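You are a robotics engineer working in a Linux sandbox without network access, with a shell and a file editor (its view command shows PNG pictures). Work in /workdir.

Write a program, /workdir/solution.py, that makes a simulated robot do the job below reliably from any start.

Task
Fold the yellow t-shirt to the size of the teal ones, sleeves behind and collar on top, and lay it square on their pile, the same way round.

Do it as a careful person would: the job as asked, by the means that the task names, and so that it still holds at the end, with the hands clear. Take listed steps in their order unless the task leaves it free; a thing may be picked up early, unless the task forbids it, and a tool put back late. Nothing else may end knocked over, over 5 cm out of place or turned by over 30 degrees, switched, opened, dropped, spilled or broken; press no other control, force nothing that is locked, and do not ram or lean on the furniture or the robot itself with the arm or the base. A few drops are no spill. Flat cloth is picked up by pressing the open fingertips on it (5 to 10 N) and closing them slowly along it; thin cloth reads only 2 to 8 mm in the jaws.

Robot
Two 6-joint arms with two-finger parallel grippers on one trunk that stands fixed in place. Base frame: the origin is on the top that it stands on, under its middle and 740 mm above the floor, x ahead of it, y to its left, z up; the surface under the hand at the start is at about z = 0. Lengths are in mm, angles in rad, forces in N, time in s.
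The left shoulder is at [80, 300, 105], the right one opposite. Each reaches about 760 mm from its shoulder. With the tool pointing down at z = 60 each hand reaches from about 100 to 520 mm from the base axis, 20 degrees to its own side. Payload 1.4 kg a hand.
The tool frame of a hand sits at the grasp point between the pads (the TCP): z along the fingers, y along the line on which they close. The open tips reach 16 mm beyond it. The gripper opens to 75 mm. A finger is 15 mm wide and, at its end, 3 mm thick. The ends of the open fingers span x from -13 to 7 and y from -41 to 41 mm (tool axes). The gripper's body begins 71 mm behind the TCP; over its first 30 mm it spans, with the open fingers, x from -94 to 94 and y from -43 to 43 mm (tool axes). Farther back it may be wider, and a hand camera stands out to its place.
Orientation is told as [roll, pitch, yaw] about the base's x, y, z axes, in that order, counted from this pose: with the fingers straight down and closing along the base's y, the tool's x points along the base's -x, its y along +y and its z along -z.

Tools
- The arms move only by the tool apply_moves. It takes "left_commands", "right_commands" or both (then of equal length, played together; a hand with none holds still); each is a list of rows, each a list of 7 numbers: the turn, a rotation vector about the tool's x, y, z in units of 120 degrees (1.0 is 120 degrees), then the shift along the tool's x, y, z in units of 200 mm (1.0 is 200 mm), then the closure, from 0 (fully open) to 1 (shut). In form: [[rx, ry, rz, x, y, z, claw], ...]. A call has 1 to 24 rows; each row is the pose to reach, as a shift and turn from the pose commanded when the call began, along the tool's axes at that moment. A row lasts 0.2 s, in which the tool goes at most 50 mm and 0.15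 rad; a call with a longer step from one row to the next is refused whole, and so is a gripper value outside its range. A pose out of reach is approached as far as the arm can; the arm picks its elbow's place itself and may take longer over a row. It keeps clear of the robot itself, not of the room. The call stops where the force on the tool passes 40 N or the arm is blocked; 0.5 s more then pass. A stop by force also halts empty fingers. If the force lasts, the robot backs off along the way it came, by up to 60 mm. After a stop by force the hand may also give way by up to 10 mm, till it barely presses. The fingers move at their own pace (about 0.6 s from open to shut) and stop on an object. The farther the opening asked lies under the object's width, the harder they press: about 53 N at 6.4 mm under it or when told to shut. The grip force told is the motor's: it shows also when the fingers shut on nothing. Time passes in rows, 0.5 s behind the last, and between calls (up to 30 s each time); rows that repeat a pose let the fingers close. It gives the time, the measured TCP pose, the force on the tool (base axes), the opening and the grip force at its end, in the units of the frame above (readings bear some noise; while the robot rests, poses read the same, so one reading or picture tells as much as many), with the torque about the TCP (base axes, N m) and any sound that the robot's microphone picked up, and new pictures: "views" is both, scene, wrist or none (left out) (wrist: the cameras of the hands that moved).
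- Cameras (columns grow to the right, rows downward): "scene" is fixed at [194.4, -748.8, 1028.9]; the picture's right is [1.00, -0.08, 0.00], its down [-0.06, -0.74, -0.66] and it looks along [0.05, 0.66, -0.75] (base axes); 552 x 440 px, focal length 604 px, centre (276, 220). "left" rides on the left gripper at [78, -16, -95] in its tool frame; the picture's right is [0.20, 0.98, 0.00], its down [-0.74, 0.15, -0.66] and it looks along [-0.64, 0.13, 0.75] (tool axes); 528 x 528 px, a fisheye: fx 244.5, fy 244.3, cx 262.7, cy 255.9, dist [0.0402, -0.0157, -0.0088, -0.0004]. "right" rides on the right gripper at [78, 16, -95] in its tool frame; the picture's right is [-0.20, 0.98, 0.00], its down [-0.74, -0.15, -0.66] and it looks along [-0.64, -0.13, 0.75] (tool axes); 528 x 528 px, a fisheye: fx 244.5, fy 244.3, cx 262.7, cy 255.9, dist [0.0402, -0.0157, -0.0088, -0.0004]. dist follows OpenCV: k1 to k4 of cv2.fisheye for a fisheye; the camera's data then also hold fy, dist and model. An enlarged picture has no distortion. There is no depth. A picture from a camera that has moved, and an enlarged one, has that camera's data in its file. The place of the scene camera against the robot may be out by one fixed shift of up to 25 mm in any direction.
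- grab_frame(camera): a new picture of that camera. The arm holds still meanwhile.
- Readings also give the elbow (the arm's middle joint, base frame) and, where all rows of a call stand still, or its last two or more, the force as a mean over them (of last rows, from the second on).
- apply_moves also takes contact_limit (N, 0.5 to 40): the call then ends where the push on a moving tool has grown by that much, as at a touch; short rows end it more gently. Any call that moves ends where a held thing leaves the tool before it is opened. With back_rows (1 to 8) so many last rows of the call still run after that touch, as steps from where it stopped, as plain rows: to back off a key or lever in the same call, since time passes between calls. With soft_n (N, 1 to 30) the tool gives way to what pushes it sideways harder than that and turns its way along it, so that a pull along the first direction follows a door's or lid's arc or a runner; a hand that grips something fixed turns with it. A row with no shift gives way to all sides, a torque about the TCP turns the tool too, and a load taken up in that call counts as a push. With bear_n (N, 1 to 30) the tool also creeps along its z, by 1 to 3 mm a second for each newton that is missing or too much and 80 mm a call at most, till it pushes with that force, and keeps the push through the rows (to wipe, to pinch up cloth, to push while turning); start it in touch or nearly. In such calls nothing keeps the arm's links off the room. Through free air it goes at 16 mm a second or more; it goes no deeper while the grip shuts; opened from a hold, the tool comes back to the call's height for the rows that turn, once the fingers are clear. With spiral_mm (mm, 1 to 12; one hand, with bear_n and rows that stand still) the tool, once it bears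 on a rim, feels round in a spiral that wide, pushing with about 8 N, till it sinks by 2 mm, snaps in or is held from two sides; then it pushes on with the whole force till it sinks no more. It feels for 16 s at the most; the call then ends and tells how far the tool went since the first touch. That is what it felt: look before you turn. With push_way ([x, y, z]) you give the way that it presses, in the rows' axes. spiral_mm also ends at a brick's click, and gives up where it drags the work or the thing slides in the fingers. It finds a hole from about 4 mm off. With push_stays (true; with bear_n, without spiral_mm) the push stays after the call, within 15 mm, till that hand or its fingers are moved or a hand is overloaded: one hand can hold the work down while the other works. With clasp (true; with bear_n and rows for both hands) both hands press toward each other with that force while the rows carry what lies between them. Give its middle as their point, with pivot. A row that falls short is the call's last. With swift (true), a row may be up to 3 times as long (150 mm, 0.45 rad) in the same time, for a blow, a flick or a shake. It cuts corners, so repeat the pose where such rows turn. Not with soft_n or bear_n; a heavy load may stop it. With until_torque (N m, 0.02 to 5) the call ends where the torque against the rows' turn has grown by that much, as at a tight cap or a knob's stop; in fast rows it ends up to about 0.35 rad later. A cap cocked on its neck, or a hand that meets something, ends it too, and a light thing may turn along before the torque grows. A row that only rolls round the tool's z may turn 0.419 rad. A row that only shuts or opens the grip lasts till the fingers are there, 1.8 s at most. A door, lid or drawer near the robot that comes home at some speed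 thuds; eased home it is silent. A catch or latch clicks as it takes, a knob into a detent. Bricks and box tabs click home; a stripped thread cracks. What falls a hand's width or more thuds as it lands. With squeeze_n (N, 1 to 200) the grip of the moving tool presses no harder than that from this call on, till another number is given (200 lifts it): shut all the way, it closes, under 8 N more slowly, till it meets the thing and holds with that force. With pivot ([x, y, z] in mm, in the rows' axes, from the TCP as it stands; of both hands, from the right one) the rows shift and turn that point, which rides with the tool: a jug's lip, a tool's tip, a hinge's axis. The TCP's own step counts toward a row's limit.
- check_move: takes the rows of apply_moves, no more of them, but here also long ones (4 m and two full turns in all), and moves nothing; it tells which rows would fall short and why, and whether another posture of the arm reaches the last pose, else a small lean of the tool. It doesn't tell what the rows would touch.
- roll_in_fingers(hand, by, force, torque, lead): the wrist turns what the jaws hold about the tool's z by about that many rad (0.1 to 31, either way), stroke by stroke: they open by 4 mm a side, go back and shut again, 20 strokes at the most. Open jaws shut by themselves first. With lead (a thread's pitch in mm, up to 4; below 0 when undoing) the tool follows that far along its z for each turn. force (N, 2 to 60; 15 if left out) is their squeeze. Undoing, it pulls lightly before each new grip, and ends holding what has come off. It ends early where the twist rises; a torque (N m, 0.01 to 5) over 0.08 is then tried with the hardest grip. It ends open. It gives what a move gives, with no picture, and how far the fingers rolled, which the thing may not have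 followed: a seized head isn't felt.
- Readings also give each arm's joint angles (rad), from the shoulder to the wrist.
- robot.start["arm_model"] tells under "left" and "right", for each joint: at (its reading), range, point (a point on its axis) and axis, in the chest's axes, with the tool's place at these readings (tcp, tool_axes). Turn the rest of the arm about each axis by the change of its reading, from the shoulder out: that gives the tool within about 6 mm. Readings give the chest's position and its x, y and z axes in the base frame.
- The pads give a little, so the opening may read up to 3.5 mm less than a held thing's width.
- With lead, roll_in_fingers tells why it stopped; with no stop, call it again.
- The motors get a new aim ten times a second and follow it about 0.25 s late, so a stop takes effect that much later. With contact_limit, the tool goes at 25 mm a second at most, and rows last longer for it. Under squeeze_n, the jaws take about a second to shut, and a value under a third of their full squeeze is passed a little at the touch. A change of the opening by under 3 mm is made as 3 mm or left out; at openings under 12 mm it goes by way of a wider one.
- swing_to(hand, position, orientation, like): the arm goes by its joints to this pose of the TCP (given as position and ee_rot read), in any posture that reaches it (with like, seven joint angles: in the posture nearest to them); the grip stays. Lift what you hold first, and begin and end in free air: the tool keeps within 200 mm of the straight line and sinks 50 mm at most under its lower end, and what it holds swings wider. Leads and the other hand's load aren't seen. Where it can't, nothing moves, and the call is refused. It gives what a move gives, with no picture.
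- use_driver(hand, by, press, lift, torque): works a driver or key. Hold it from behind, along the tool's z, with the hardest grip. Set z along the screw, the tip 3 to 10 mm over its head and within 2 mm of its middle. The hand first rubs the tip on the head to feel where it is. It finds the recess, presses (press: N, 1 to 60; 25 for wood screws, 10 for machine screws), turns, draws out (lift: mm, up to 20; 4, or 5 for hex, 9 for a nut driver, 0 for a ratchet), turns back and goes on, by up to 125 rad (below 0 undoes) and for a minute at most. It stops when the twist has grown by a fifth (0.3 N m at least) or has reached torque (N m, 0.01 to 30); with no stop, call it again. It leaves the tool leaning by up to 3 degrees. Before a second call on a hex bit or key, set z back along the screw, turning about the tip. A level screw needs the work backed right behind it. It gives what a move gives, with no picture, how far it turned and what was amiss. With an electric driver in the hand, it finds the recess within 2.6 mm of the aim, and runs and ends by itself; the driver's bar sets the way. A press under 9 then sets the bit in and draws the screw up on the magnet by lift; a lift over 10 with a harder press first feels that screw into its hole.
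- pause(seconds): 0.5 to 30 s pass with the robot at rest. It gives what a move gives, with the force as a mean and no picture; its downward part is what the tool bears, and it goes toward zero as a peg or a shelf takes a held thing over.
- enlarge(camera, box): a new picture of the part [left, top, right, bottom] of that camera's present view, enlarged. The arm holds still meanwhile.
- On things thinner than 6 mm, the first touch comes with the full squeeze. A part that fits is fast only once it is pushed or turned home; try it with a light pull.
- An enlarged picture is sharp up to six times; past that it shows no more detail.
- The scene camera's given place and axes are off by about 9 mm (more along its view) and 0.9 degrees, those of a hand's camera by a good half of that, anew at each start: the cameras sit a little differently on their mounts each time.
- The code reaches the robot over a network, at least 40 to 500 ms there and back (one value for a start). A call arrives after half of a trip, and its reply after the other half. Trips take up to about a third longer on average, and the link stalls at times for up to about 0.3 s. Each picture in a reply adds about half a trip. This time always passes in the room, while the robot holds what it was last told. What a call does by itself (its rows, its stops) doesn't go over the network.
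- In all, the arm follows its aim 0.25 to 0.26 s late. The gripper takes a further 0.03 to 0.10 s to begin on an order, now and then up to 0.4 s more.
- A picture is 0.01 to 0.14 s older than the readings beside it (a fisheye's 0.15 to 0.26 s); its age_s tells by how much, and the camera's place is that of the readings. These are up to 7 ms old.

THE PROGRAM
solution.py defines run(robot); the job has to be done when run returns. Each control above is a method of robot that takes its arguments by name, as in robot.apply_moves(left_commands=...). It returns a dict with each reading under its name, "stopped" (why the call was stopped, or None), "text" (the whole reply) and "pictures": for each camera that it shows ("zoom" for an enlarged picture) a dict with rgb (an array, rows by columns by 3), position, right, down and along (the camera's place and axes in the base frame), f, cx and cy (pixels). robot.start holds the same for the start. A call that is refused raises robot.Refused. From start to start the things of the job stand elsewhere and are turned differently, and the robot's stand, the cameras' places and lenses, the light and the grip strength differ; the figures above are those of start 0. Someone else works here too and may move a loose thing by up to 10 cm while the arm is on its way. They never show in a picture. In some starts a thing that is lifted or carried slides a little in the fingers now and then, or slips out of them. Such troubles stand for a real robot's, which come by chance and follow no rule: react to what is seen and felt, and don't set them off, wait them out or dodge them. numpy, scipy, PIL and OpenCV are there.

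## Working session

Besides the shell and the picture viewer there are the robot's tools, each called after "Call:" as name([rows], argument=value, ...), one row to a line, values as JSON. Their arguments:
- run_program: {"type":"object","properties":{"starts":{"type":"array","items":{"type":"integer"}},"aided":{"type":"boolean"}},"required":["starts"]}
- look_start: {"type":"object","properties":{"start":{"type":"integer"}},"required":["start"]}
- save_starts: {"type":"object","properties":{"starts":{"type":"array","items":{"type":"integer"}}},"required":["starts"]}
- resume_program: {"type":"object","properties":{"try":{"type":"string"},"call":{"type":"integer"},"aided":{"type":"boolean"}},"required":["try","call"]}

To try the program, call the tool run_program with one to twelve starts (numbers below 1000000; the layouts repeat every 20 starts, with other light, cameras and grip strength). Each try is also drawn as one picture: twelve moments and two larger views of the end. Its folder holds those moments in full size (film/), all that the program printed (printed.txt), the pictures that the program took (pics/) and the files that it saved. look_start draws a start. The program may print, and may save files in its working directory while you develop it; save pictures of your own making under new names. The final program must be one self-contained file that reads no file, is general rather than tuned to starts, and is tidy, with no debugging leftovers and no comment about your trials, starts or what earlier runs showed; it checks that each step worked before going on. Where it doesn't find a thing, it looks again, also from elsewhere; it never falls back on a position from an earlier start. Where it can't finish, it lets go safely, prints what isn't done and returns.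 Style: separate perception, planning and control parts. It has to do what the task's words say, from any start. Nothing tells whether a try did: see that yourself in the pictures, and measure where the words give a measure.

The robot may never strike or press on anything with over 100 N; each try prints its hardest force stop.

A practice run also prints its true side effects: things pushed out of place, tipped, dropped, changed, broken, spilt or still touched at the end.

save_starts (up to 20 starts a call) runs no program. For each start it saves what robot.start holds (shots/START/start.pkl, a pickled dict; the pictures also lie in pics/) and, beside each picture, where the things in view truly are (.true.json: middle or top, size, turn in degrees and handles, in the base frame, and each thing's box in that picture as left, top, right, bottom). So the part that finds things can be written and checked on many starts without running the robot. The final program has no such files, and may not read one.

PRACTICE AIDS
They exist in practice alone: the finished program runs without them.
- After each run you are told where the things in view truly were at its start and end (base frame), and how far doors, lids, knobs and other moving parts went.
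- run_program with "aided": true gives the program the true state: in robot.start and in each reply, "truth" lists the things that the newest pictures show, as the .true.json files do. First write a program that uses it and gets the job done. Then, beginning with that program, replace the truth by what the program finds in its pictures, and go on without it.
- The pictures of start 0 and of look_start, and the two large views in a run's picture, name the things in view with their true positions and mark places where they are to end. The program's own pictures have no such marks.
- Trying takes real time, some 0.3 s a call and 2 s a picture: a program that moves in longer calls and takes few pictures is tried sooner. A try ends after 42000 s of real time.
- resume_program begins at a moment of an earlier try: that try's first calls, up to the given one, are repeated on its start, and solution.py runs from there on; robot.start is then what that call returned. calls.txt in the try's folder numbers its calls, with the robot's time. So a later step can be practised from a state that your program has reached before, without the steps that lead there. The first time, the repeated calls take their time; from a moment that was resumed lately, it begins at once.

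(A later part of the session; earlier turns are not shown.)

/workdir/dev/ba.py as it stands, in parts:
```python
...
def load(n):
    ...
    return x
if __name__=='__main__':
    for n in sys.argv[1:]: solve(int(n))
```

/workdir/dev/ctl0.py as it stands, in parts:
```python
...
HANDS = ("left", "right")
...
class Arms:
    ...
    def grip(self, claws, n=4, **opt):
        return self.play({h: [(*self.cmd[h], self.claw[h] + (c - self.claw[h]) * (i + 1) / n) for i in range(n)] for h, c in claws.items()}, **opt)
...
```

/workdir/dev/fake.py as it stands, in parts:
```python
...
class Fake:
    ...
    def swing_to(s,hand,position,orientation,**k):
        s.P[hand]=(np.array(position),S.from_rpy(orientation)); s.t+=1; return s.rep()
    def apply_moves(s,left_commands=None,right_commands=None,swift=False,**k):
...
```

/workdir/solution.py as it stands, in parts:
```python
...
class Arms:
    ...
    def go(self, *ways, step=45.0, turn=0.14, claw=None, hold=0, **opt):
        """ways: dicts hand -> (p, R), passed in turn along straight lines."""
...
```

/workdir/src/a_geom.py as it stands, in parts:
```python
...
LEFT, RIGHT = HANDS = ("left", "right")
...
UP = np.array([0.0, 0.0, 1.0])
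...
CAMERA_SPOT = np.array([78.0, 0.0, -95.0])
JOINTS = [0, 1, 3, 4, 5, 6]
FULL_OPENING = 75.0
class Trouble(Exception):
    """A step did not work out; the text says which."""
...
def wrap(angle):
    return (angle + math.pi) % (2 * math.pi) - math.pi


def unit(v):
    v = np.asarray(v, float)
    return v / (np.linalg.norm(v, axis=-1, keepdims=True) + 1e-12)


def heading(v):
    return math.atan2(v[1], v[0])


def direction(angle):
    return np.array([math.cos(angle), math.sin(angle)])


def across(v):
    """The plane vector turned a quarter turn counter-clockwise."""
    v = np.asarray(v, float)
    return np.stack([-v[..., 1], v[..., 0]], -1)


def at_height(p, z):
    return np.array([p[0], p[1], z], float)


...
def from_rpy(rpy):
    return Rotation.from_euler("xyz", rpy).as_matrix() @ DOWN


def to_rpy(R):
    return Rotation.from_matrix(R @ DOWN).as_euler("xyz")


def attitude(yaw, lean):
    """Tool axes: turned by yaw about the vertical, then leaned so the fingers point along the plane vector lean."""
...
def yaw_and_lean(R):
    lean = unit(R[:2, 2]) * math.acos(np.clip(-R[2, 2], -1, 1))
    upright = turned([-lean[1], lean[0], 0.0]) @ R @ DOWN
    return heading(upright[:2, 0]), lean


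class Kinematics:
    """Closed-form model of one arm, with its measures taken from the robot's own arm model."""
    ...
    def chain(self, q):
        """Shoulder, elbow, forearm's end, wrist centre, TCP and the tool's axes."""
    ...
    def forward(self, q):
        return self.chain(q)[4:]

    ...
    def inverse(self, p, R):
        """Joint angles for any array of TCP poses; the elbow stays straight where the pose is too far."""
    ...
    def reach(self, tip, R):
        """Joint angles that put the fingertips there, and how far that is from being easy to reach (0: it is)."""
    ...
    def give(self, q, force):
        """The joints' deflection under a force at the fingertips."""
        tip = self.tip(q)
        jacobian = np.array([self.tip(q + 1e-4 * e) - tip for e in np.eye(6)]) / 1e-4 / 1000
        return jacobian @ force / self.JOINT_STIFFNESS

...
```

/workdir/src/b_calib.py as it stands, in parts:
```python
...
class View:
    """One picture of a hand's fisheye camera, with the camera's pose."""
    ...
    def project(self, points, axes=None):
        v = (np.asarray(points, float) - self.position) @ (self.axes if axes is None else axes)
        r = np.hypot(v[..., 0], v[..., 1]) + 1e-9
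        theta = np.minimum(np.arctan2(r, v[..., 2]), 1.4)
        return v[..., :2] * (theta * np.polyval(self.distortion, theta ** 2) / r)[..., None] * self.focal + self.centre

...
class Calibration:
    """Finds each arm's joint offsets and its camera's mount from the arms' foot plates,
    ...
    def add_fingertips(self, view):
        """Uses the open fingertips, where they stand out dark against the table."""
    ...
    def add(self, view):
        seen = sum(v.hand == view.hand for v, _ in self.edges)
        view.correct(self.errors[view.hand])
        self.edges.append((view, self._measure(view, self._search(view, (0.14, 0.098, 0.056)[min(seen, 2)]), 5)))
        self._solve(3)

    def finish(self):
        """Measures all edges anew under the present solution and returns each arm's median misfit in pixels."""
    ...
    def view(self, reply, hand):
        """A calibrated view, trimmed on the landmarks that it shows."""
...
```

View /tmp/v.png

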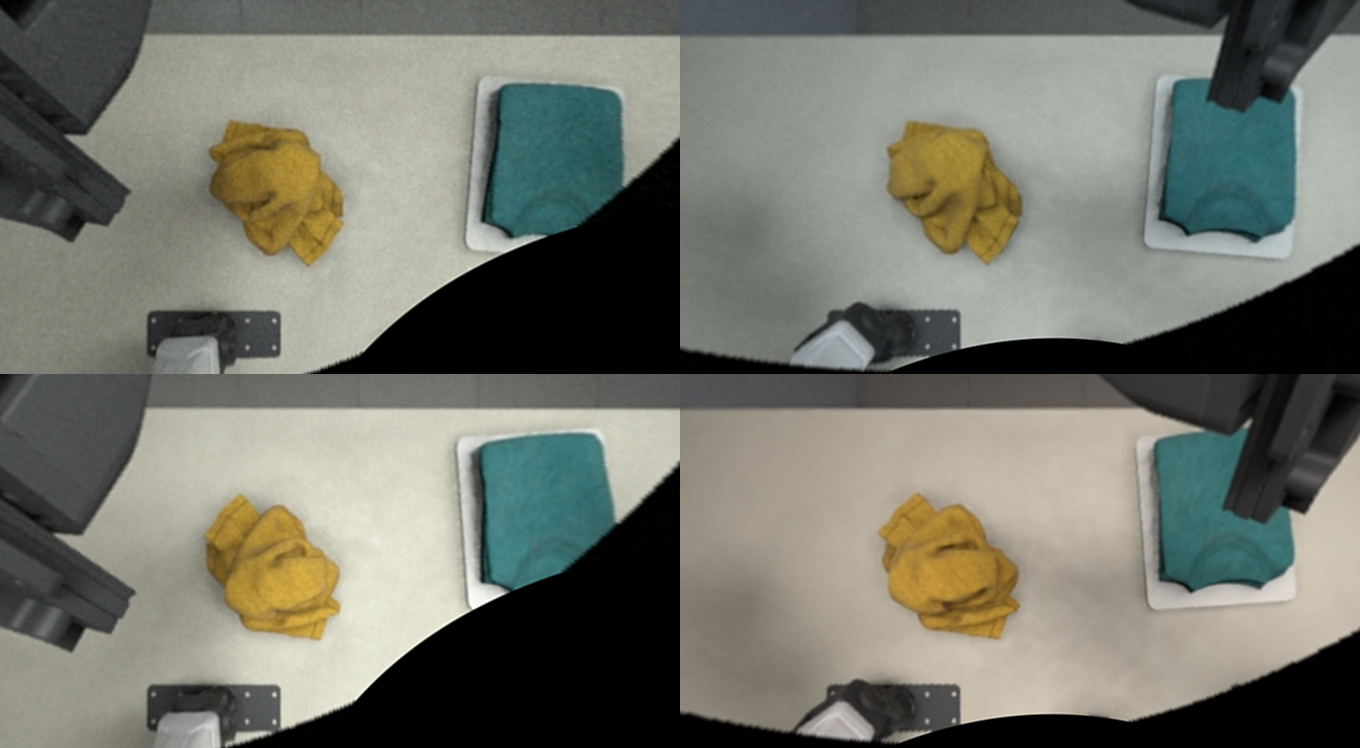

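```bash
cd /workdir/src; cat > e_motion.py <<'E'
# --------------------------------------------------------------------------------------
# Planning: arm paths
# --------------------------------------------------------------------------------------

ROLL_LIMIT = 1.93
HOVER = 45.0


def densify(waypoints, counts):
    return np.vstack([waypoints[:1]] + [np.linspace(a, b, n + 1)[1:]
                                        for a, b, n in zip(waypoints, waypoints[1:], counts)])


def sweep(arm, start, route):
    """Joint path along a dense route of (x, y, z, turn), with the tool leaning outward no more than reach demands.

    Also returns the worst strain on the way."""
    points = route[:, :3]
    radial = unit(points[:, :2] - arm.base)
    azimuth = np.arctan2(radial[:, 1], radial[:, 0])
    yaw, lean = yaw_and_lean(arm.forward(start)[1])
    roll = wrap(yaw - azimuth[0]) + azimuth[0] + route[:, 3] - azimuth
    yaws = azimuth + np.clip(roll, min(roll[0], -ROLL_LIMIT), max(roll[0], ROLL_LIMIT))
    outward = lean @ radial[0]
    gone = np.r_[0, np.cumsum(np.linalg.norm(np.diff(points, axis=0), axis=1))]
    sideways = np.clip(1 - gone / 150, 0, 1)[:, None] * (lean - outward * radial[0])
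    leans = outward + 0.04 * np.arange(-70, 71)
    leans = leans[(leans > min(outward, -0.5) - 0.01) & (leans < max(outward, 2.2) + 0.01)]
    attitudes = attitude(yaws[:, None], sideways[:, None] + leans[:, None] * radial[:, None])
    cost = 100 * arm.reach(points[:, None], attitudes)[1] + 0.05 * np.abs(leans)
    change = 12 * (leans[:, None] - leans) ** 2
    total, back = 1e6 * np.abs(leans - outward), []
    for row in cost[1:]:
        options = total + change
        back.append(options.argmin(1))
        total = options.min(1) + row
    chosen = [total.argmin()]
    for step in reversed(back):
        chosen.append(step[chosen[-1]])
    smooth = np.convolve(np.pad(leans[chosen[::-1]], 2, "edge"), np.ones(5) / 5, "valid")
    path, strain = arm.reach(points, attitude(yaws, sideways + smooth[:, None] * radial))
    return path, strain.max()


def pinch_pose(arm, point, closing, freedom=0.9, later=None):
    """Tool axes that set both fingertips level on the point, closing as nearly as may be along the given heading.

    later is (place, turn): where the hand has to go with its grip. Returns the axes and what they cost."""
    swerve, flip, lean = np.meshgrid(np.linspace(-freedom, freedom, 19), [-1, 1], np.linspace(-0.7, 0.7, 29))
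    yaw = closing + flip * math.pi / 2 + swerve
    attitudes = attitude(yaw, lean[..., None] * np.stack([np.cos(yaw), np.sin(yaw)], -1))
    strain = arm.reach(point, attitudes)[1] + arm.reach(point + HOVER * UP, attitudes)[1]
    roll = wrap(yaw - arm.azimuth(point))
    cost = 100 * strain + swerve ** 2 + 1.5 * lean ** 2 + 0.01 * roll ** 2
    if later is not None:
        place, turn = later
        cost += np.maximum(np.abs(roll + turn + arm.azimuth(point) - arm.azimuth(place)) - ROLL_LIMIT, 0) ** 2
    best = np.unravel_index(cost.argmin(), cost.shape)
    return attitudes[best], cost[best]


def free_pose(arm, point, yaw):
    """Joint angles for a point in free air, with the least lean that reaches it."""
    azimuth = arm.azimuth(point)
    leans = np.arange(0.0, 2.2, 0.04)
    yaw = azimuth + np.clip(wrap(yaw - azimuth), -ROLL_LIMIT, ROLL_LIMIT)
    q, strain = arm.reach(point, attitude(yaw, leans[:, None] * direction(azimuth)))
    return q[np.argmin(100 * strain + leans)]


def outline(arm, q):
    """The arm as a row of balls: their centres and radii."""
    shoulder, elbow, knuckle, wrist, tcp, R = arm.chain(q)
    hand = [tcp + R @ offset for offset in ((0, 0, 0), (0, 0, -35), (0, 25, -85), (0, -25, -85), CAMERA_SPOT)]
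    centres = np.vstack([np.linspace(shoulder, elbow, 5), np.linspace(elbow, knuckle, 5),
                         np.linspace(wrist, tcp - 110 * R[:, 2], 3), hand])
    return centres, np.array([42.0] * 13 + [22.0, 32.0, 35.0, 35.0, 20.0])


def clearance(kinematics, poses):
    """The gap between the two arms in these postures."""
    (a, ra), (b, rb) = (outline(kinematics[hand], poses[hand]) for hand in HANDS)
    return (np.linalg.norm(a[:, None] - b, axis=2) - ra[:, None] - rb).min()


def bar_routes(states):
    """Routes for two hands that hold a line between them.

    Each state is (middle x, y, z, heading from the right hand to the left, span, rise toward the left hand)."""
    states = np.array(states, float)
    spans = np.abs(np.diff(states, axis=0) * [1, 1, 1, 200, 0.5, 0.5]).max(1)
    states = densify(states, np.maximum(np.ceil(spans / 25), 1).astype(int))
    flat = np.sqrt(states[:, 4] ** 2 - states[:, 5] ** 2)
    half = np.c_[flat * np.cos(states[:, 3]), flat * np.sin(states[:, 3]), states[:, 5]] / 2
    turn = states[:, 3] - states[0, 3]
    return {LEFT: np.c_[states[:, :3] + half, turn][1:], RIGHT: np.c_[states[:, :3] - half, turn][1:]}


def bar_state(tips):
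    line = tips[LEFT] - tips[RIGHT]
    return [*(tips[LEFT] + tips[RIGHT]) / 2, heading(line), np.linalg.norm(line), line[2]]


E
cat > g_control.py <<'E'
# --------------------------------------------------------------------------------------
# Control
# --------------------------------------------------------------------------------------

class Arms:
    """Plays joint paths on the two arms. Paths are queued as rows and sent together."""

    ROW_STEP, ROW_TURN, ROWS_PER_CALL = 47.0, 0.142, 24

    def __init__(self, robot):
        self.robot, self.reply = robot, robot.start
        chest = np.array(robot.start["chest position"])
        self.kinematics = {hand: Kinematics(robot.start["arm_model"][hand], chest) for hand in HANDS}
        self.sent = {hand: self.readings(hand) for hand in HANDS}
        self.rows = {hand: [np.r_[self.sent[hand], FULL_OPENING]] for hand in HANDS}
        self.swift = False

    def readings(self, hand):
        return np.array(self.reply[hand + "_joint angles"])[JOINTS]

    def tip(self, hand):
        """Where the fingertips are."""
        return self.kinematics[hand].tip(self.readings(hand) + self.kinematics[hand].offset)

    def width(self, hand):
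        return self.reply[hand + "_gripper_width"]

    def aim(self, hand):
        """The joint angles at the end of what is queued."""
        return self.rows[hand][-1][:6] + self.kinematics[hand].offset

    def aimed_tips(self):
        return {hand: self.kinematics[hand].tip(self.aim(hand)) for hand in HANDS}

    def queue(self, paths, pace=1.0, openings=None, least=1):
        """Adds rows along dense joint paths of equal length; pace 1 is the fastest plain move."""
        paths = {hand: np.vstack([self.aim(hand), path]) - self.kinematics[hand].offset
                 for hand, path in paths.items()}
        effort = 1e-6
        for hand, path in paths.items():
            places, axes = map(np.array, zip(*map(self.kinematics[hand].forward, path)))
            turns = Rotation.from_matrix(axes[:-1].transpose(0, 2, 1) @ axes[1:]).magnitude()
            steps = np.linalg.norm(np.diff(places, axis=0), axis=1)
            effort = np.maximum(effort, np.maximum(steps / (self.ROW_STEP * pace),
                                                   turns / (self.ROW_TURN * max(pace, 1))))
        effort = np.r_[0, np.cumsum(effort)]
        share = np.linspace(0, 1, max(math.ceil(effort[-1]), least) + 1)[1:]
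        for hand in HANDS:
            last = self.rows[hand][-1]
            rows = np.tile(last, (len(share), 1))
            if hand in paths:
                rows[:, :6] = np.array([np.interp(share * effort[-1], effort, joint) for joint in paths[hand].T]).T
            if openings and hand in openings:
                rows[:, 6] += share * (openings[hand] - last[6])
            self.rows[hand] += list(rows)
        self.swift |= pace > 1

    def wait(self, rows):
        for hand in HANDS:
            self.rows[hand] += self.rows[hand][-1:] * rows

    def travel(self, goals, pace=2.4, openings=None, least=1):
        """Goes to postures along straight lines in joint space."""
        paths = {hand: np.linspace(self.aim(hand), goal, 25)[1:] for hand, goal in goals.items()}
        self.queue(paths, pace, openings, least)

    def carry(self, routes, pace=0.8, openings=None):
        """Leads the fingertips through waypoints (x, y, z, turn from the present yaw)."""
        tips = self.aimed_tips()
        routes = {hand: np.vstack([np.r_[tips[hand], 0.0], route]) for hand, route in routes.items()}
        lengths = np.max([np.linalg.norm(np.diff(route, axis=0) * [1, 1, 1, 150], axis=1)
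                          for route in routes.values()], 0)
        counts = np.maximum(np.ceil(lengths / 12), 1).astype(int)
        paths = {}
        for hand, route in routes.items():
            path, strain = sweep(self.kinematics[hand], self.aim(hand), densify(route, counts))
            if strain > 0.25:
                raise Trouble(f"the {hand} hand cannot reach along its way")
            paths[hand] = path[1:]
        self.queue(paths, pace, openings)

    def send(self, **options):
        """Plays what is queued and returns why that was cut short, or None."""
        queued, self.rows = self.rows, {hand: rows[-1:] for hand, rows in self.rows.items()}
        swift, self.swift = self.swift, False
        count = len(queued[LEFT]) - 1
        parts = np.array_split(np.arange(1, count + 1), math.ceil(count / self.ROWS_PER_CALL))
        for part in parts:
            commands = {hand + "_commands": [self._command(hand, queued[hand][k]) for k in part] for hand in HANDS}
            self.reply = self.robot.apply_moves(swift=swift, **commands, **(options if part is parts[-1] else {}))
            self.sent = {hand: queued[hand][part[-1]][:6] for hand in HANDS}
            if self.reply["stopped"]:
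                for hand in HANDS:
                    self.sent[hand] = self.readings(hand)
                    opening = self.width(hand) if self.width(hand) > 15 else 0.0
                    self.rows[hand] = [np.r_[self.sent[hand], opening]]
                return self.reply["stopped"]
        return None

    def _command(self, hand, row):
        (place, axes), (goal, goal_axes) = map(self.kinematics[hand].forward, (self.sent[hand], row[:6]))
        turn = Rotation.from_matrix(axes.T @ goal_axes).as_rotvec() / math.radians(120)
        return [*turn.tolist(), *(axes.T @ (goal - place) / 200).tolist(), float(np.clip(1 - row[6] / FULL_OPENING, 0, 1))]

    def swing(self, hand, q):
        """Goes to a posture by an absolute command, which also brings the kept aim back in step with the robot's."""
        arm = self.kinematics[hand]
        place, axes = arm.forward(q - arm.offset)
        self.reply = self.robot.swing_to(hand=hand, position=place.tolist(), orientation=to_rpy(axes).tolist())
        self.sent[hand] = q - arm.offset
        self.rows[hand] = [np.r_[self.sent[hand], self.rows[hand][-1][6]]]


E
cd ../dev; cat > t_reach.py <<'E'
import pickle,time,sys
exec(''.join(open('../src/'+f).read() for f in('a_geom.py','e_motion.py')))
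np.set_printoptions(precision=2,suppress=True,linewidth=220)
st=pickle.load(open(f'../shots/8/start.pkl','rb'))
K={h:Kinematics(st['arm_model'][h],np.array(st['chest position'])) for h in HANDS}
S=pickle.load(open(f'../runs/005_start8/shots.pkl','rb'))
print(max(np.linalg.norm(K[h].forward(np.array(r[h+'_joint angles'])[JOINTS])[0]-r[h+'_position']) for r in S if 'left_position' in r for h in HANDS), K[LEFT].hand, K[LEFT].limits.T)
a=K[RIGHT]; leans=np.arange(-0.6,2.3,0.02)
rs=list(range(80,720,40)); print('    ',' '.join(f'{r:9d}' for r in rs))
for z in (0,50,100,150,200,250,300,350,400,450,500,550):
    s=''
    for r in rs:
        q,stn=a.reach(np.array([60+r,-300,z]),attitude(1.57,leans[:,None]*direction(0)))
        ok=leans[stn<1e-9]; s+=(f'{ok.min():4.1f}/{ok.max():3.1f}  ' if len(ok) else '    -     ')
    print(f'{z:4d}',s)
E
python3 t_reach.py
```

```text
0.73039209430743 [ 43.96   0.   166.34] [[-2.58 -1.54  0.03 -1.54  0.03 -2.06]
 [ 3.02  2.06  3.05  1.54  3.11  2.06]]
            80       120       160       200       240       280       320       360       400       440       480       520       560       600       640       680
   0 -0.6/-0.1  -0.6/0.1  -0.6/0.2  -0.6/0.3  -0.6/0.4  -0.5/0.5  -0.4/0.7  -0.4/0.8  -0.3/1.0  -0.2/1.2  -0.1/1.2   0.1/1.2   0.2/1.2   0.4/1.2   0.5/1.2   0.7/1.2  
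  50 -0.6/0.1  -0.6/0.2  -0.5/0.4  -0.5/0.5  -0.4/0.6  -0.4/0.7  -0.3/0.8  -0.2/0.9  -0.2/1.1  -0.1/1.4   0.0/1.5   0.1/1.5   0.3/1.6   0.4/1.7   0.6/1.7   0.7/1.7  
 100     -     -0.1/0.3  -0.2/0.4  -0.2/0.6  -0.2/0.7  -0.2/0.9  -0.1/0.9  -0.1/1.0  -0.0/1.2   0.0/1.4   0.1/1.6   0.2/1.6   0.4/1.7   0.5/1.8   0.6/1.8   0.8/2.0  
 150     -         -      0.1/0.5   0.0/0.6   0.0/0.8   0.0/1.0   0.0/1.1   0.1/1.2   0.1/1.3   0.2/1.6   0.2/1.7   0.3/1.7   0.5/1.8   0.6/1.8   0.7/1.9   0.9/2.1  
 200     -         -      0.4/0.6   0.3/0.7   0.2/0.8   0.2/1.0   0.2/1.3   0.2/1.4   0.2/1.5   0.3/1.8   0.4/1.8   0.5/1.8   0.6/1.9   0.7/1.9   0.8/2.0   1.0/2.2  
 250     -         -         -      0.5/0.8   0.4/0.9   0.4/1.1   0.4/1.4   0.4/1.5   0.4/1.7   0.4/1.9   0.5/1.9   0.6/1.9   0.7/2.0   0.8/2.0   0.9/2.1   1.1/2.3  
 300     -         -         -      0.7/1.0   0.6/1.1   0.5/1.2   0.5/1.5   0.5/1.8   0.5/2.0   0.6/2.0   0.6/2.0   0.7/2.0   0.8/2.1   1.0/2.2   1.1/2.3   1.2/2.3  
 350     -         -         -      0.9/1.2   0.8/1.2   0.7/1.3   0.7/1.9   0.7/2.0   0.7/2.1   0.7/2.1   0.8/2.1   0.9/2.2   1.0/2.2   1.1/2.3   1.2/2.3   1.4/2.3  
 400     -         -         -      1.0/1.3   0.9/1.4   0.9/1.5   0.8/2.2   0.8/2.3   0.8/2.3   0.9/2.2   1.0/2.3   1.0/2.3   1.1/2.3   1.2/2.3   1.4/2.3   1.5/2.3  
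 450     -         -         -      1.2/1.5   1.1/1.5   1.0/2.3   1.0/2.3   1.0/2.3   1.0/2.3   1.1/2.3   1.1/2.3   1.2/2.3   1.3/2.3   1.4/2.3   1.5/2.3   1.8/2.3  
 500     -         -         -      1.3/1.6   1.2/1.7   1.2/2.3   1.1/2.3   1.2/2.3   1.2/2.3   1.3/2.3   1.3/2.3   1.4/2.3   1.5/2.3   1.6/2.3   1.7/2.3      -     
 550     -         -         -      1.4/1.8   1.3/2.3   1.3/2.3   1.3/2.3   1.4/2.3   1.4/2.3   1.4/2.3   1.5/2.3   1.6/2.3   1.7/2.3   1.8/2.3      -         -     
```

```bash
cd /workdir/dev; cat > t_z.py <<'E'
import pickle,time,sys
exec(''.join(open('../src/'+f).read() for f in('a_geom.py','e_motion.py')))
from PIL import Image
np.set_printoptions(precision=2,suppress=True,linewidth=220)
S=pickle.load(open(f'../runs/005_start8/shots.pkl','rb'))
z=S[2]['pictures']['zoom']; print({k:v for k,v in z.items() if k!='rgb'}, S[2]['text'][:600]); print({k:v for k,v in S[1]['pictures']['left'].items() if k!='rgb'})
Image.fromarray(np.hstack([S[1]['pictures']['left']['rgb'],z['rgb']])).save('/tmp/v.png')
st=pickle.load(open(f'../shots/8/start.pkl','rb'))
K={h:Kinematics(st['arm_model'][h],np.array(st['chest position'])) for h in HANDS}
Va=np.array([-0.08,-0.08,0.71,1.44,1.12,1.94]);Vb=np.array([0.87,0.21,0.65,1.2,1.46,1.93])
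for d in (0,-.2,-.4,-.6):
    q=Va+[d,0,0,0,0,0]; p,R=K[LEFT].forward(q); print(d,clearance(K,{LEFT:q,RIGHT:Vb}),p+R@CAMERA_SPOT,p)
E
python3 t_z.py
```

```text
{'position': array([275. , 186.9, 611.5]), 'right': array([-0.55, -0.55, -0.63]), 'down': array([-0.56,  0.8 , -0.21]), 'along': array([ 0.62,  0.24, -0.75]), 'f': 123.1, 'cx': 263.8, 'cy': 263.8, 'age_s': 0.203} 0.50 times; it has an f, cx and cy of its own
{'position': array([275. , 186.9, 611.5]), 'right': array([-0.55, -0.55, -0.63]), 'down': array([-0.56,  0.8 , -0.21]), 'along': array([ 0.62,  0.24, -0.75]), 'f': 244.5, 'cx': 262.7, 'cy': 255.9, 'fy': 244.3, 'dist': array([ 0.04, -0.02, -0.01, -0.  ]), 'model': 'fisheye', 'age_s': 0.206}
0 114.3295895051651 [263.8  182.34 597.78] [351.01 213.5  516.96]
-0.2 157.01628796501885 [283.09 225.16 597.78] [362.37 273.02 516.96]
-0.4 193.8460877842042 [293.49 270.95 597.78] [361.69 333.61 516.96]
-0.6 234.685656051431 [294.59 317.89 597.78] [348.98 392.85 516.96]
```

View /tmp/v.png

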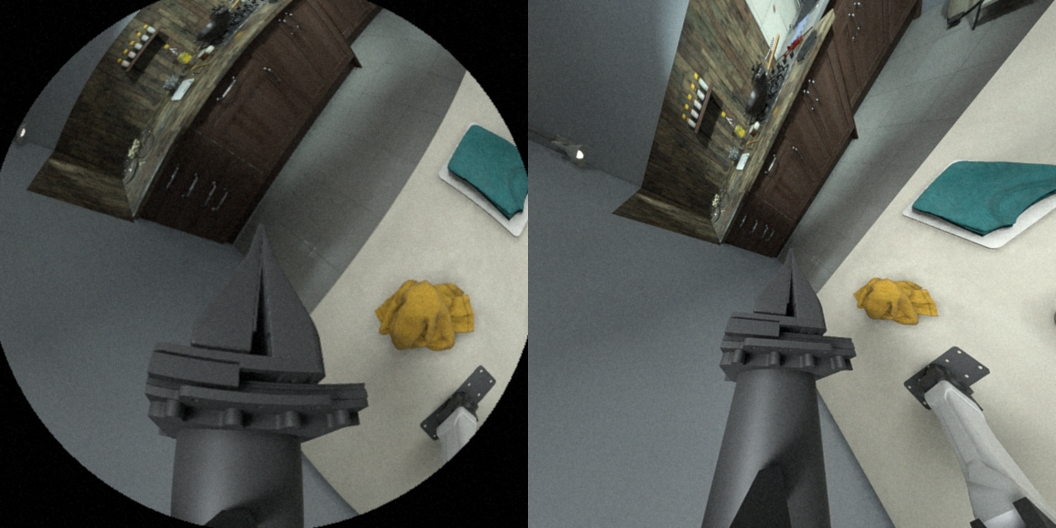

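```bash
cd /workdir/src; cat > h_skills.py <<'E'
PARK = np.array([-0.6, -0.3, 1.3, 1.4, 1.57, 0.0])
OWN_SIDE_VIEWS = np.array([[-0.08, -0.08, 0.71, 1.44, 1.12, 1.94], [-0.2, -0.25, 1.95, 1.32, 1.11, 0.83]])
CROSS_VIEWS = np.array([[0.87, 0.21, 0.65, 1.2, 1.46, 1.93], [0.98, 0.17, 1.37, 1.31, 1.28, 1.48],
                        [1.0, 0.19, 1.5, 0.54, 1.16, -0.72], [1.17, -0.26, 2.11, 1.24, 2.22, -1.47]])
OVERVIEW = {LEFT: np.array([-0.25, -0.08, 0.71, 1.44, 1.12, 1.94]), RIGHT: CROSS_VIEWS[0]}
SHUT = {hand: 0.0 for hand in HANDS}


class Skills:
    """Looking, pinching and letting go."""

    def __init__(self, robot):
        self.arms = Arms(robot)
        self.kinematics = self.arms.kinematics
        self.calibration = Calibration(self.kinematics)

    def raw_view(self, hand):
        return View(self.arms.reply, hand, self.kinematics[hand])

    def calibrate(self):
        arms, calibration = self.arms, self.calibration
        for hand in HANDS:
            calibration.add_fingertips(self.raw_view(hand))
        for hand in HANDS:
            arms.swing(hand, free_pose(self.kinematics[hand], arms.tip(hand) + 90 * UP, 0.0))
        postures = [{hand: view for hand in HANDS} for view in OWN_SIDE_VIEWS]
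        for hand, other in (HANDS, HANDS[::-1]):
            postures += [{hand: view, other: PARK} for view in CROSS_VIEWS[::-1]]
        for posture in postures:
            moving = {hand: q for hand, q in posture.items() if np.abs(q - arms.aim(hand)).max() > 0.01}
            arms.travel(moving, openings=SHUT)
            arms.wait(3)
            arms.send(views="wrist")
            for hand in moving:
                if posture[hand] is not PARK:
                    calibration.add(self.raw_view(hand))
        return calibration.finish()

    def views(self):
        return [self.calibration.view(self.arms.reply, hand) for hand in HANDS]

    def overview(self, views="wrist"):
        self.arms.travel({hand: q + self.kinematics[hand].offset for hand, q in OVERVIEW.items()}, openings=SHUT)
        self.arms.wait(3)
        self.arms.send(views=views)
        return self.views()

    def hover(self, grips, opening, views="wrist"):
        """grips: hand -> (point, tool axes)."""
        arms = self.arms
        above = {hand: self.kinematics[hand].reach(point + HOVER * UP, axes)[0] for hand, (point, axes) in grips.items()}
        high = {hand: free_pose(self.kinematics[hand], point + 170 * UP, yaw_and_lean(axes)[0])
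                for hand, (point, axes) in grips.items()}
        arms.travel(high, openings={hand: opening for hand in grips})
        arms.travel(above, pace=1.2)
        arms.wait(2)
        return arms.send(views=views)

    def pinch(self, grips, force=8.0, rows=4, **options):
        arms = self.arms
        touch, press = {}, {}
        for hand, (point, axes) in grips.items():
            arm = self.kinematics[hand]
            touch[hand] = arm.reach(point, axes)[0]
            press[hand] = touch[hand] + arm.give(touch[hand], -force * UP)
        arms.travel(touch, pace=0.5)
        arms.travel(press, pace=0.4)
        arms.wait(2)
        eased = {hand: touch[hand] + 0.8 * (press[hand] - touch[hand]) for hand in grips}
        arms.travel(eased, openings={hand: 0.0 for hand in grips}, least=rows, pace=1)
        arms.wait(2)
        stopped = arms.send(**options)
        arms.travel(touch, pace=1)
        return stopped

    def release(self, hands, opening=30.0, away=None):
        arms = self.arms
        arms.wait(1)
        arms.travel({hand: arms.aim(hand) for hand in hands}, pace=1, openings={hand: opening for hand in hands})
        arms.wait(1)
        tips = arms.aimed_tips()
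        away = away or {hand: np.zeros(2) for hand in hands}
        arms.carry({hand: [np.r_[tips[hand] + at_height(away[hand], 25), 0]] for hand in hands}, pace=0.4)
        arms.carry({hand: [np.r_[tips[hand] + at_height(away[hand], 130), 0]] for hand in hands}, pace=1)


E
cd ../dev; cat > build.py <<'E'
"""python3 build.py out files... : concatenates source parts"""
import sys,os
out=sys.argv[1]; os.chdir('/workdir')
open(out,'w').write(''.join(open(f if os.path.exists(f) else 'src/'+f).read() for f in sys.argv[2:]))
E
cat > logbot.py <<'E'

import os, re, time, pickle, traceback
np.set_printoptions(precision=2, suppress=True, linewidth=200)


class Logged:
    """Development wrapper: logs every call and keeps the replies."""
    def __init__(self, robot):
        self.robot, self.start, self.Refused = robot, robot.start, robot.Refused
        self.file = open("log.txt", "w"); self.n = 0; self.t0 = time.time(); self.truth = None
        self.keep(robot.start)
    def note(self, *a):
        print(*a, file=self.file, flush=True)
    def keep(self, r):
        if r.get("truth"):
            t = r["truth"]; t = t["things"] if isinstance(t, dict) else t
            self.truth = {**(self.truth or {})}
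            for th in t:
                key = th["name"] if "teal" not in th["name"] else "teal%d" % (th["centre"][2] > 30)
                self.truth[key] = th
                if key.startswith("yellow"): self.note("      shirt", {k: v for k, v in th.items() if k not in ("name", "box", "corners")})
        if r.get("pictures"):
            pickle.dump(dict(r), open("r%03d.pkl" % self.n, "wb"))
    def __getattr__(self, name):
        def call(**k):
            t = time.time(); r = getattr(self.robot, name)(**k); self.n += 1
            rows = len(k.get("left_commands") or k.get("right_commands") or [])
            s = f"{self.n} {name} rows {rows} t={r.get('time')} real {time.time()-t:.0f}/{time.time()-self.t0:.0f} "
            if "left_position" in r:
                for h in HANDS: s += f"| {h[0]} {r[h+'_position']} F{r[h+'_contact_force']} w{r[h+'_gripper_width']} g{r[h+'_grip_force']} "
            extra = [l for l in r["text"].split("\n") if not l.startswith(("left_", "right_", "chest", "time", "left joints", "right joints", "truth"))]
            self.note(s, "STOP " + r["stopped"] if r.get("stopped") else "", " | ".join(extra)[:300])
            self.keep(r)
            return r
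        return call


def start_number():
    return int(re.search(r"start(\d+)", os.getcwd()).group(1))


def run(robot):
    bot = Logged(robot)
    try:
        experiment(bot, start_number())
    except Exception:
        bot.note(traceback.format_exc()); print(traceback.format_exc()[-400:])
    print("sim", bot.n, "calls, real", round(time.time() - bot.t0))

E
cat > e3.py <<'E'

VARIANTS = {  # span, pinch opening, outward shift, second step, rise
    0: (440, 50, 0, "side", 75), 2: (470, 36, 0, "side", 0), 5: (420, 36, 8, "side", 150), 8: (470, 50, 0, "side", 75),
    9: (500, 36, 0, "side", 120), 10: (450, 36, 0, "fling", 0),
    1: (440, 50, 0, "side", 75), 3: (470, 36, 0, "side", 0), 4: (420, 36, 8, "side", 150), 13: (500, 36, 0, "side", 120),
    15: (470, 36, 8, "side", 75), 17: (450, 50, 0, "fling", 0)}


def experiment(bot, n):
    span, opening, shift, second, rise = VARIANTS[n]
    S = Skills(bot); A = S.arms; K = S.kinematics
    def state(label):
        aims = A.aimed_tips()
        bot.note("   #", label, *[f"{h[0]} tip {A.tip(h).round(1)} err {(A.tip(h) - aims[h]).round(1)} w {A.width(h)}" for h in HANDS])
    def shirt():
        th = bot.truth["yellow t-shirt"]
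        return np.array(th["own_corners"], float), np.array(th["neck"], float)
    def grab(label, points, closing, later=None):
        grips = {h: (at_height(points[h], 2.0), pinch_pose(K[h], at_height(points[h], 2.0), closing[h], later=later and later[h])[0]) for h in HANDS}
        bot.note("   #", label, *[f"{h[0]} {grips[h][0].round()} want {closing[h]:.2f} yaw/lean {yaw_and_lean(grips[h][1])}" for h in HANDS])
        S.hover(grips, opening); state("hover")
        S.pinch(grips); state("pinched")
    def up(z):
        tips = A.aimed_tips(); A.carry({h: [np.r_[tips[h][:2], z, 0]] for h in HANDS}, pace=0.5)
    bot.note("   # misfit", S.calibrate(), S.calibration.table_edge, *[np.degrees(K[h].offset) for h in HANDS])
    pickle.dump((S.calibration.errors, S.calibration.table_edge), open("calibration.pkl", "wb"))
    v = S.overview("both")
    c, neck = shirt()
    if n in (0, 1):
        for half in (60, 30):
            u = v[0].project(np.array([*c[2:, :2].mean(0), 20.0]))
            bot.enlarge(camera="left", box=[int(u[0] - half), int(u[1] - half), int(u[0] + half), int(u[1] + half)])
    ri = 2 if c[2, 1] < c[3, 1] else 3; li = 5 - ri
    out = unit(c[li, :2] - c[ri, :2])
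    grab("cuffs", {LEFT: c[li, :2] + shift * out, RIGHT: c[ri, :2] - shift * out}, {h: heading(out) + math.pi / 2 for h in HANDS},
         {LEFT: (np.array([200, 420.0]), 0.7), RIGHT: (np.array([130, -10.0]), 0.7)})
    up(30)
    b = bar_state(A.aimed_tips())
    A.carry(bar_routes([b, [b[0] + 40, b[1], 200, b[3] + 0.2, 280, 0], [420, 170, 360, 1.5, 380, 0], [470, 170, 360, 1.5, span, 0]]), pace=1)
    A.wait(2); A.send(views="both"); state("hanging by cuffs")
    b = bar_state(A.aimed_tips())
    A.carry(bar_routes([b, [530, 170, 330, 1.5, span, 0], [530, 170, 210, 1.5, span, 0]]), pace=1)
    b = bar_state(A.aimed_tips())
    A.carry(bar_routes([b, [400, 180, 100, 1.48, span, 0], [240, 200, 35, 1.43, span, 0], [170, 205, 12, 1.41, span - 15, 0]]), pace=0.7)
    A.wait(1); A.send(views="both"); state("laid")
    S.release(HANDS); S.overview("both")
    c, neck = shirt()
    hi = 1 if ri == 2 else 0
    face_up = ri == 3
    if second == "side":
        along = unit(c[hi, :2] - c[ri, :2]); outward = -across(along)
        grab("side", {LEFT: c[hi, :2] + shift * outward, RIGHT: c[ri, :2] + shift * outward}, {h: heading(outward) for h in HANDS},
             {LEFT: (np.array([300, 400.0]), 1.57), RIGHT: (np.array([300, 60.0]), 1.57)})
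        length = np.linalg.norm(c[hi, :2] - c[ri, :2]) + 10
        up(30)
        b = bar_state(A.aimed_tips()); z = 410; Q = math.pi / 2
        A.carry(bar_routes([b, [b[0] + 20, 90, 200, b[3] + 0.35, length, -rise / 2], [380, 170, z - 30, 1.0, length, -rise], [380, 230, z, Q, length, -rise]]), pace=1)
        A.wait(2); A.send(views="both"); state("hanging by side")
        b = bar_state(A.aimed_tips())
        if face_up:
            A.carry(bar_routes([b, [500, 220, z - 20, Q, length, -rise], [520, 220, 270, Q, length, -rise]]), pace=1)
            b = bar_state(A.aimed_tips())
            A.carry(bar_routes([b, [400, 230, 150, Q - 0.08, length, -rise / 2], [240, 240, 50, Q - 0.2, length, -rise / 4], [150, 240, 12, Q - 0.25, length - 10, 0]]), pace=0.7)
        else:
            A.carry(bar_routes([b, [210, 240, z - 15, Q - 0.2, length, -rise]]), pace=0.8)
            A.wait(2)
            b = bar_state(A.aimed_tips())
            A.carry(bar_routes([b, [250, 240, 300, Q - 0.1, length, -rise], [400, 235, 130, Q + 0.1, length, -rise / 2], [490, 230, 20, Q + 0.2, length - 10, 0]]), pace=0.7)
    else:
        li, ri = (0, 1) if c[0, 1] > c[1, 1] else (1, 0)
        outward = -across(unit(c[li, :2] - c[ri, :2]))
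        grab("hem", {LEFT: c[li, :2], RIGHT: c[ri, :2]}, {h: heading(outward) for h in HANDS},
             {LEFT: (np.array([450, -40.0]), -1.4), RIGHT: (np.array([170, -40.0]), -1.4)})
        length = np.linalg.norm(c[li, :2] - c[ri, :2]) + 10
        up(30)
        b = bar_state(A.aimed_tips())
        A.carry(bar_routes([b, [380, 150, 250, b[3], length, 0], [380, 130, 490, b[3] - 0.2, length, 0]]), pace=1)
        A.wait(2); A.send(views="both"); state("hanging by hem")
        b = bar_state(A.aimed_tips())
        A.carry(bar_routes([b, [350, 20, 490, 0.25, length, 0], [350, -50, 490, 0.15, length, 0]]), pace=1)
        A.wait(2); A.send(views="both"); state("turned")
        b = bar_state(A.aimed_tips())
        A.carry(bar_routes([b, [340, 170, 450, 0.15, length, 0], [340, 190, 260, 0.15, length, 0]]), pace=2.8)
        b = bar_state(A.aimed_tips())
        A.carry(bar_routes([b, [335, 100, 120, 0.12, length, 0]]), pace=1.5)
        b = bar_state(A.aimed_tips())
        A.carry(bar_routes([b, [330, -40, 12, 0.08, length - 10, 0]]), pace=0.7)
    A.wait(1); A.send(views="both"); state("laid")
    S.release(HANDS); S.overview("both")
    bot.pause(seconds=2.0)
    bot.pause(seconds=1.0)
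E
cat > fake.py <<'E'
# dry run: checks row limits, reach and the paths' clearance without the simulator
import sys,pickle,os,math,json,numpy as np
sys.path.insert(0,'/workdir'); import solution as S
from scipy.spatial.transform import Rotation as Rot
class Fake:
    class Refused(Exception): pass
    def __init__(s,n,script):
        s.start=pickle.load(open(f'/workdir/shots/{n}/start.pkl','rb'))
        s.start['truth']=json.load(open(f'/workdir/shots/8/pics/000_scene.true.json'))['things']
        s.r=dict(s.start); s.t=0; s.script=script; s.n=n
        s.P={h:(np.array(s.r[h+'_position']),S.from_rpy(s.r[h+'_ee_rot'])) for h in S.HANDS}
        s.K={h:S.Kinematics(s.start['arm_model'][h],np.array([0,0,105.])) for h in s.P}; s.claw={h:0 for h in s.P}
    def rep(s):
        for h,(p,R) in s.P.items():
            s.r[h+'_position']=p.round(1).tolist(); s.r[h+'_ee_rot']=S.to_rpy(R).round(3).tolist()
            s.r[h+'_joint angles']=np.insert(s.K[h].inverse(p,R),2,0).tolist(); s.r[h+'_gripper_width']=max(3,75*(1-s.claw[h]))
        s.r['time']=round(s.t,1); s.r['text']=s.text; s.r['stopped']=None; s.r['truth']=None; s.r['pictures']={}; s.text=''
        return dict(s.r)
    text=''
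    def swing_to(s,hand,position,orientation,**k):
        s.P[hand]=(np.array(position),S.from_rpy(orientation)); s.t+=1; return s.rep()
    def apply_moves(s,left_commands=None,right_commands=None,swift=False,**k):
        C={'left':left_commands,'right':right_commands}; n=len(left_commands or right_commands); P0=dict(s.P); assert n<=24
        dm=1e9; zm=1e9; st=0; zb=1e9; pole=1e9; json.dumps(C)
        for i in range(n):
            for h,c in C.items():
                if not c: continue
                r=np.array(c[i]); p=P0[h][0]+P0[h][1]@r[3:6]*200; R=P0[h][1]@Rot.from_rotvec(r[:3]*2*math.pi/3).as_matrix()
                f=3 if swift else 1
                assert np.linalg.norm(p-s.P[h][0])<=50*f and Rot.from_matrix(R.T@s.P[h][1]).magnitude()<=.15*f,(h,i)
                s.P[h]=(p,R); s.claw[h]=r[6]; tip=p+R@S.FINGER_TIP; zm=min(zm,tip[2])
                q,e=s.K[h].reach(tip,R); st=max(st,e)
                c_,r_=S.outline(s.K[h],q); zb=min(zb,(c_[:,2]-r_)[[*range(5,13),15,16,17]].min())
                pole=min(pole,(np.linalg.norm(c_[:,None]-np.array([[0,0,40],[-10,0,100],[-40,0,200],[-70,0,300.]]),axis=2)-r_[:,None]-[45,20,20,20]).min())
            dm=min(dm,S.clearance(s.K,{h:s.K[h].inverse(*s.P[h]) for h in C}))
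        s.text=f'@@ gap {dm:.0f} pole {pole:.0f} tipz {zm:.0f} bodyz {zb:.0f} strain {st:.2f}'
        s.t+=0.2*n+0.8; return s.rep()
    def __getattr__(s,n): return lambda **k: s.rep()
if __name__=='__main__':
    n=int(sys.argv[1]); os.makedirs(f'/tmp/fake_start{n}',exist_ok=True); os.chdir(f'/tmp/fake_start{n}')
    exec(open('/workdir/dev/'+sys.argv[2]).read())
    F=Fake(n,None); S.run(F)
    import re
    for l in open('log.txt'):
        print(re.sub(r'real \S+ |F\[.*?\] w\S+ g\S+|apply_moves','',l.rstrip())[:230])
E
cat > f3.py <<'E'
S.Calibration.add=S.Calibration.add_fingertips=lambda *a:None
S.Calibration.finish=lambda s:0
S.Skills.raw_view=lambda *a:None
class V: project=lambda s,p:np.array([200,200.])
S.Skills.views=lambda s:[V()]
B=n in(1,3,4,13,15,17)
seq=[[[275,286,1],[283,214,1],[181,158,1],[356,262,1]],[[470,300,1],[425,15,1],[135,-12,1],[205,422,1]],[[0,0,0]]*4]
if B: seq=[[[275,286,1],[283,214,1],[359,262,1],[184,158,1]],[[425,15,1],[470,300,1],[205,422,1],[135,-12,1]],[[0,0,0]]*4]
ov=S.Skills.overview
def overview(s,*a):
    r=ov(s,*a); s.arms.robot.truth['yellow t-shirt']={'own_corners':seq.pop(0),'neck':[0,0,0]}; return r
S.Skills.overview=overview
E
python3 build.py solution.py a_geom.py b_calib.py e_motion.py g_control.py h_skills.py dev/logbot.py dev/e3.py; python3 fake.py 8 f3.py
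```

```text
sim 26 calls, real 0
      shirt {'centre': [279.0, 207.0, 32.0], 'top_z': 111.0, 'own_corners': [[275.0, 286.0, 1.0], [283.0, 214.0, 1.0], [181.0, 158.0, 1.0], [356.0, 262.0, 1.0]], 'lies_open': 0.2, 'neck': [257.0, 123.0, 5.0]}
1 swing_to rows 0 t=1 | l [394.0, 296.0, 213.6]  | r [398.4, -296.3, 125.1] 
2 swing_to rows 0 t=2 | l [394.0, 296.0, 213.6]  | r [393.6, -296.3, 214.6] 
3  rows 9 t=4.6 | l [351.0, 213.5, 517.0]  | r [351.0, -213.7, 517.1]    @@ gap 310 pole 230 tipz 235 bodyz 290 strain 0.00
4  rows 7 t=6.8 | l [277.7, 238.9, 178.2]  | r [277.7, -239.1, 178.3]    @@ gap 328 pole 232 tipz 164 bodyz 209 strain 0.00
5  rows 15 t=10.6 | l [266.3, 160.3, 170.4]  | r [262.9, -438.7, 333.3]    @@ gap 316 pole 163 tipz 113 bodyz 174 strain 0.00
6  rows 8 t=13.0 | l [290.3, -132.4, 222.9]  | r [262.9, -438.7, 333.3]    @@ gap 226 pole 172 tipz 143 bodyz 189 strain 0.00
7  rows 11 t=16.0 | l [190.3, -55.1, 220.2]  | r [262.9, -438.7, 333.3]    @@ gap 188 pole 150 tipz 193 bodyz 191 strain 0.00
8  rows 6 t=18.0 | l [296.0, -71.6, 471.9]  | r [262.9, -438.7, 333.3]    @@ gap 189 pole 213 tipz 283 bodyz 315 strain 0.00
9  rows 13 t=21.4 | l [262.9, 438.5, 333.3]  | r [266.3, -160.5, 170.4]    @@ gap 272 pole 163 tipz 158 bodyz 200 strain 0.00
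10  rows 8 t=23.8 | l [262.9, 438.5, 333.3]  | r [290.4, 132.2, 222.8]    @@ gap 226 pole 172 tipz 143 bodyz 189 strain 0.00
11  rows 11 t=26.8 | l [262.9, 438.5, 333.3]  | r [190.3, 54.9, 220.3]    @@ gap 188 pole 150 tipz 193 bodyz 191 strain 0.00
12  rows 6 t=28.8 | l [262.9, 438.5, 333.3]  | r [295.9, 71.4, 472.0]    @@ gap 189 pole 213 tipz 283 bodyz 315 strain 0.00
   # misfit 0 None [0. 0. 0. 0. 0. 0.] [0. 0. 0. 0. 0. 0.]
13  rows 9 t=31.4 | l [361.4, 264.0, 517.0]  | r [295.9, 71.4, 472.0]    @@ gap 128 pole 214 tipz 345 bodyz 318 strain 0.00
   # cuffs l [356. 262.   2.] want 2.11 yaw/lean (0.5362072252681713, array([0., 0.])) r [181. 158.   2.] want 2.11 yaw/lean (0.4362072252681714, array([0.09, 0.04]))
14  rows 11 t=34.4 | l [356.0, 262.0, 63.0]  | r [179.6, 157.3, 62.9]    @@ gap 51 pole 127 tipz 47 bodyz 112 strain 0.00
   # hover l tip [356.1 261.9  47.1] err [ 0.1 -0.1  0.1] w 50.0 r tip [181.1 157.9  47.1] err [ 0.1 -0.1  0.1] w 50.0
15  rows 12 t=37.6 | l [354.4, 264.7, 7.6]  | r [179.6, 150.6, -3.2]    @@ gap 54 pole 95 tipz -24 bodyz 40 strain 0.00
   # pinched l tip [354.2 264.8  -8.3] err [ -1.8   2.8 -10.3] w 3 r tip [181.1 150.4 -19.1] err [  0.1  -7.6 -21.1] w 3
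16  rows 19 t=42.2 | l [475.6, 401.7, 371.2]  | r [442.6, -70.9, 369.9]    @@ gap 56 pole 105 tipz 2 bodyz 67 strain 0.00
   # hanging by cuffs l tip [486.7 404.3 360.1] err [ 0.1 -0.1  0.1] w 3 r tip [453.5 -64.5 360.1] err [ 0.1 -0.1  0.1] w 3
17  rows 19 t=46.8 | l [206.5, 429.7, 28.0]  | r [133.5, -19.9, 28.0]    @@ gap 216 pole 52 tipz 12 bodyz 78 strain 0.00
   # laid l tip [206.5 429.5  12.1] err [ 0.1 -0.1  0.1] w 3 r tip [133.7 -19.7  12.1] err [ 0.1 -0.1  0.1] w 3
18  rows 19 t=51.4 | l [361.4, 264.0, 517.0]  | r [295.9, 71.4, 472.0]    @@ gap 152 pole 52 tipz 12 bodyz 78 strain 0.00
   # side l [425.  15.   2.] want -1.48 yaw/lean (0.09283582408366708, array([0.1 , 0.01])) r [135. -12.   2.] want -1.48 yaw/lean (0.09283582408366708, array([0., 0.]))
19  rows 11 t=54.4 | l [423.4, 14.9, 62.9]  | r [135.0, -12.0, 63.0]    @@ gap 98 pole 51 tipz 47 bodyz 112 strain 0.00
   # hover l tip [425.1  14.9  47.1] err [ 0.1 -0.1  0.1] w 50.0 r tip [135.1 -12.1  47.1] err [ 0.1 -0.1  0.1] w 50.0
20  rows 12 t=57.6 | l [419.4, 20.0, -2.4]  | r [137.1, -18.0, 7.3]    @@ gap 95 pole 21 tipz -23 bodyz 41 strain 0.00
   # pinched l tip [420.6  20.6 -18.2] err [ -4.4   5.6 -20.2] w 3 r tip [137.4 -18.6  -8.6] err [  2.4  -6.6 -10.6] w 3
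21  rows 22 t=62.8 | l [369.1, 373.3, 383.9]  | r [370.1, 72.3, 451.7]    @@ gap 96 pole 30 tipz 2 bodyz 67 strain 0.00
   # hanging by side l tip [380.1 375.8 372.6] err [ 0.1 -0.1  0.1] w 3 r tip [380.1  84.  447.6] err [ 0.1 -0.1  0.1] w 3
22  rows 13 t=66.2 | l [281.6, 383.5, 249.3]  | r [263.7, 83.4, 314.5]    @@ gap 159 pole 159 tipz 234 bodyz 285 strain 0.00
23  rows 13 t=69.6 | l [460.9, 372.7, 36.0]  | r [513.5, 82.7, 34.3]    @@ gap 168 pole 199 tipz 20 bodyz 66 strain 0.00
   # laid l tip [461.2 372.6  20.1] err [ 0.1 -0.1  0.1] w 3 r tip [519.   87.2  20.1] err [ 0.1 -0.1  0.1] w 3
24  rows 20 t=74.4 | l [361.4, 264.0, 517.0]  | r [295.9, 71.4, 472.0]    @@ gap 152 pole 199 tipz 20 bodyz 66 strain 0.00
25 pause rows 0 t=74.4 | l [361.4, 264.0, 517.0]  | r [295.9, 71.4, 472.0] 
26 pause rows 0 t=74.4 | l [361.4, 264.0, 517.0]  | r [295.9, 71.4, 472.0] 
```

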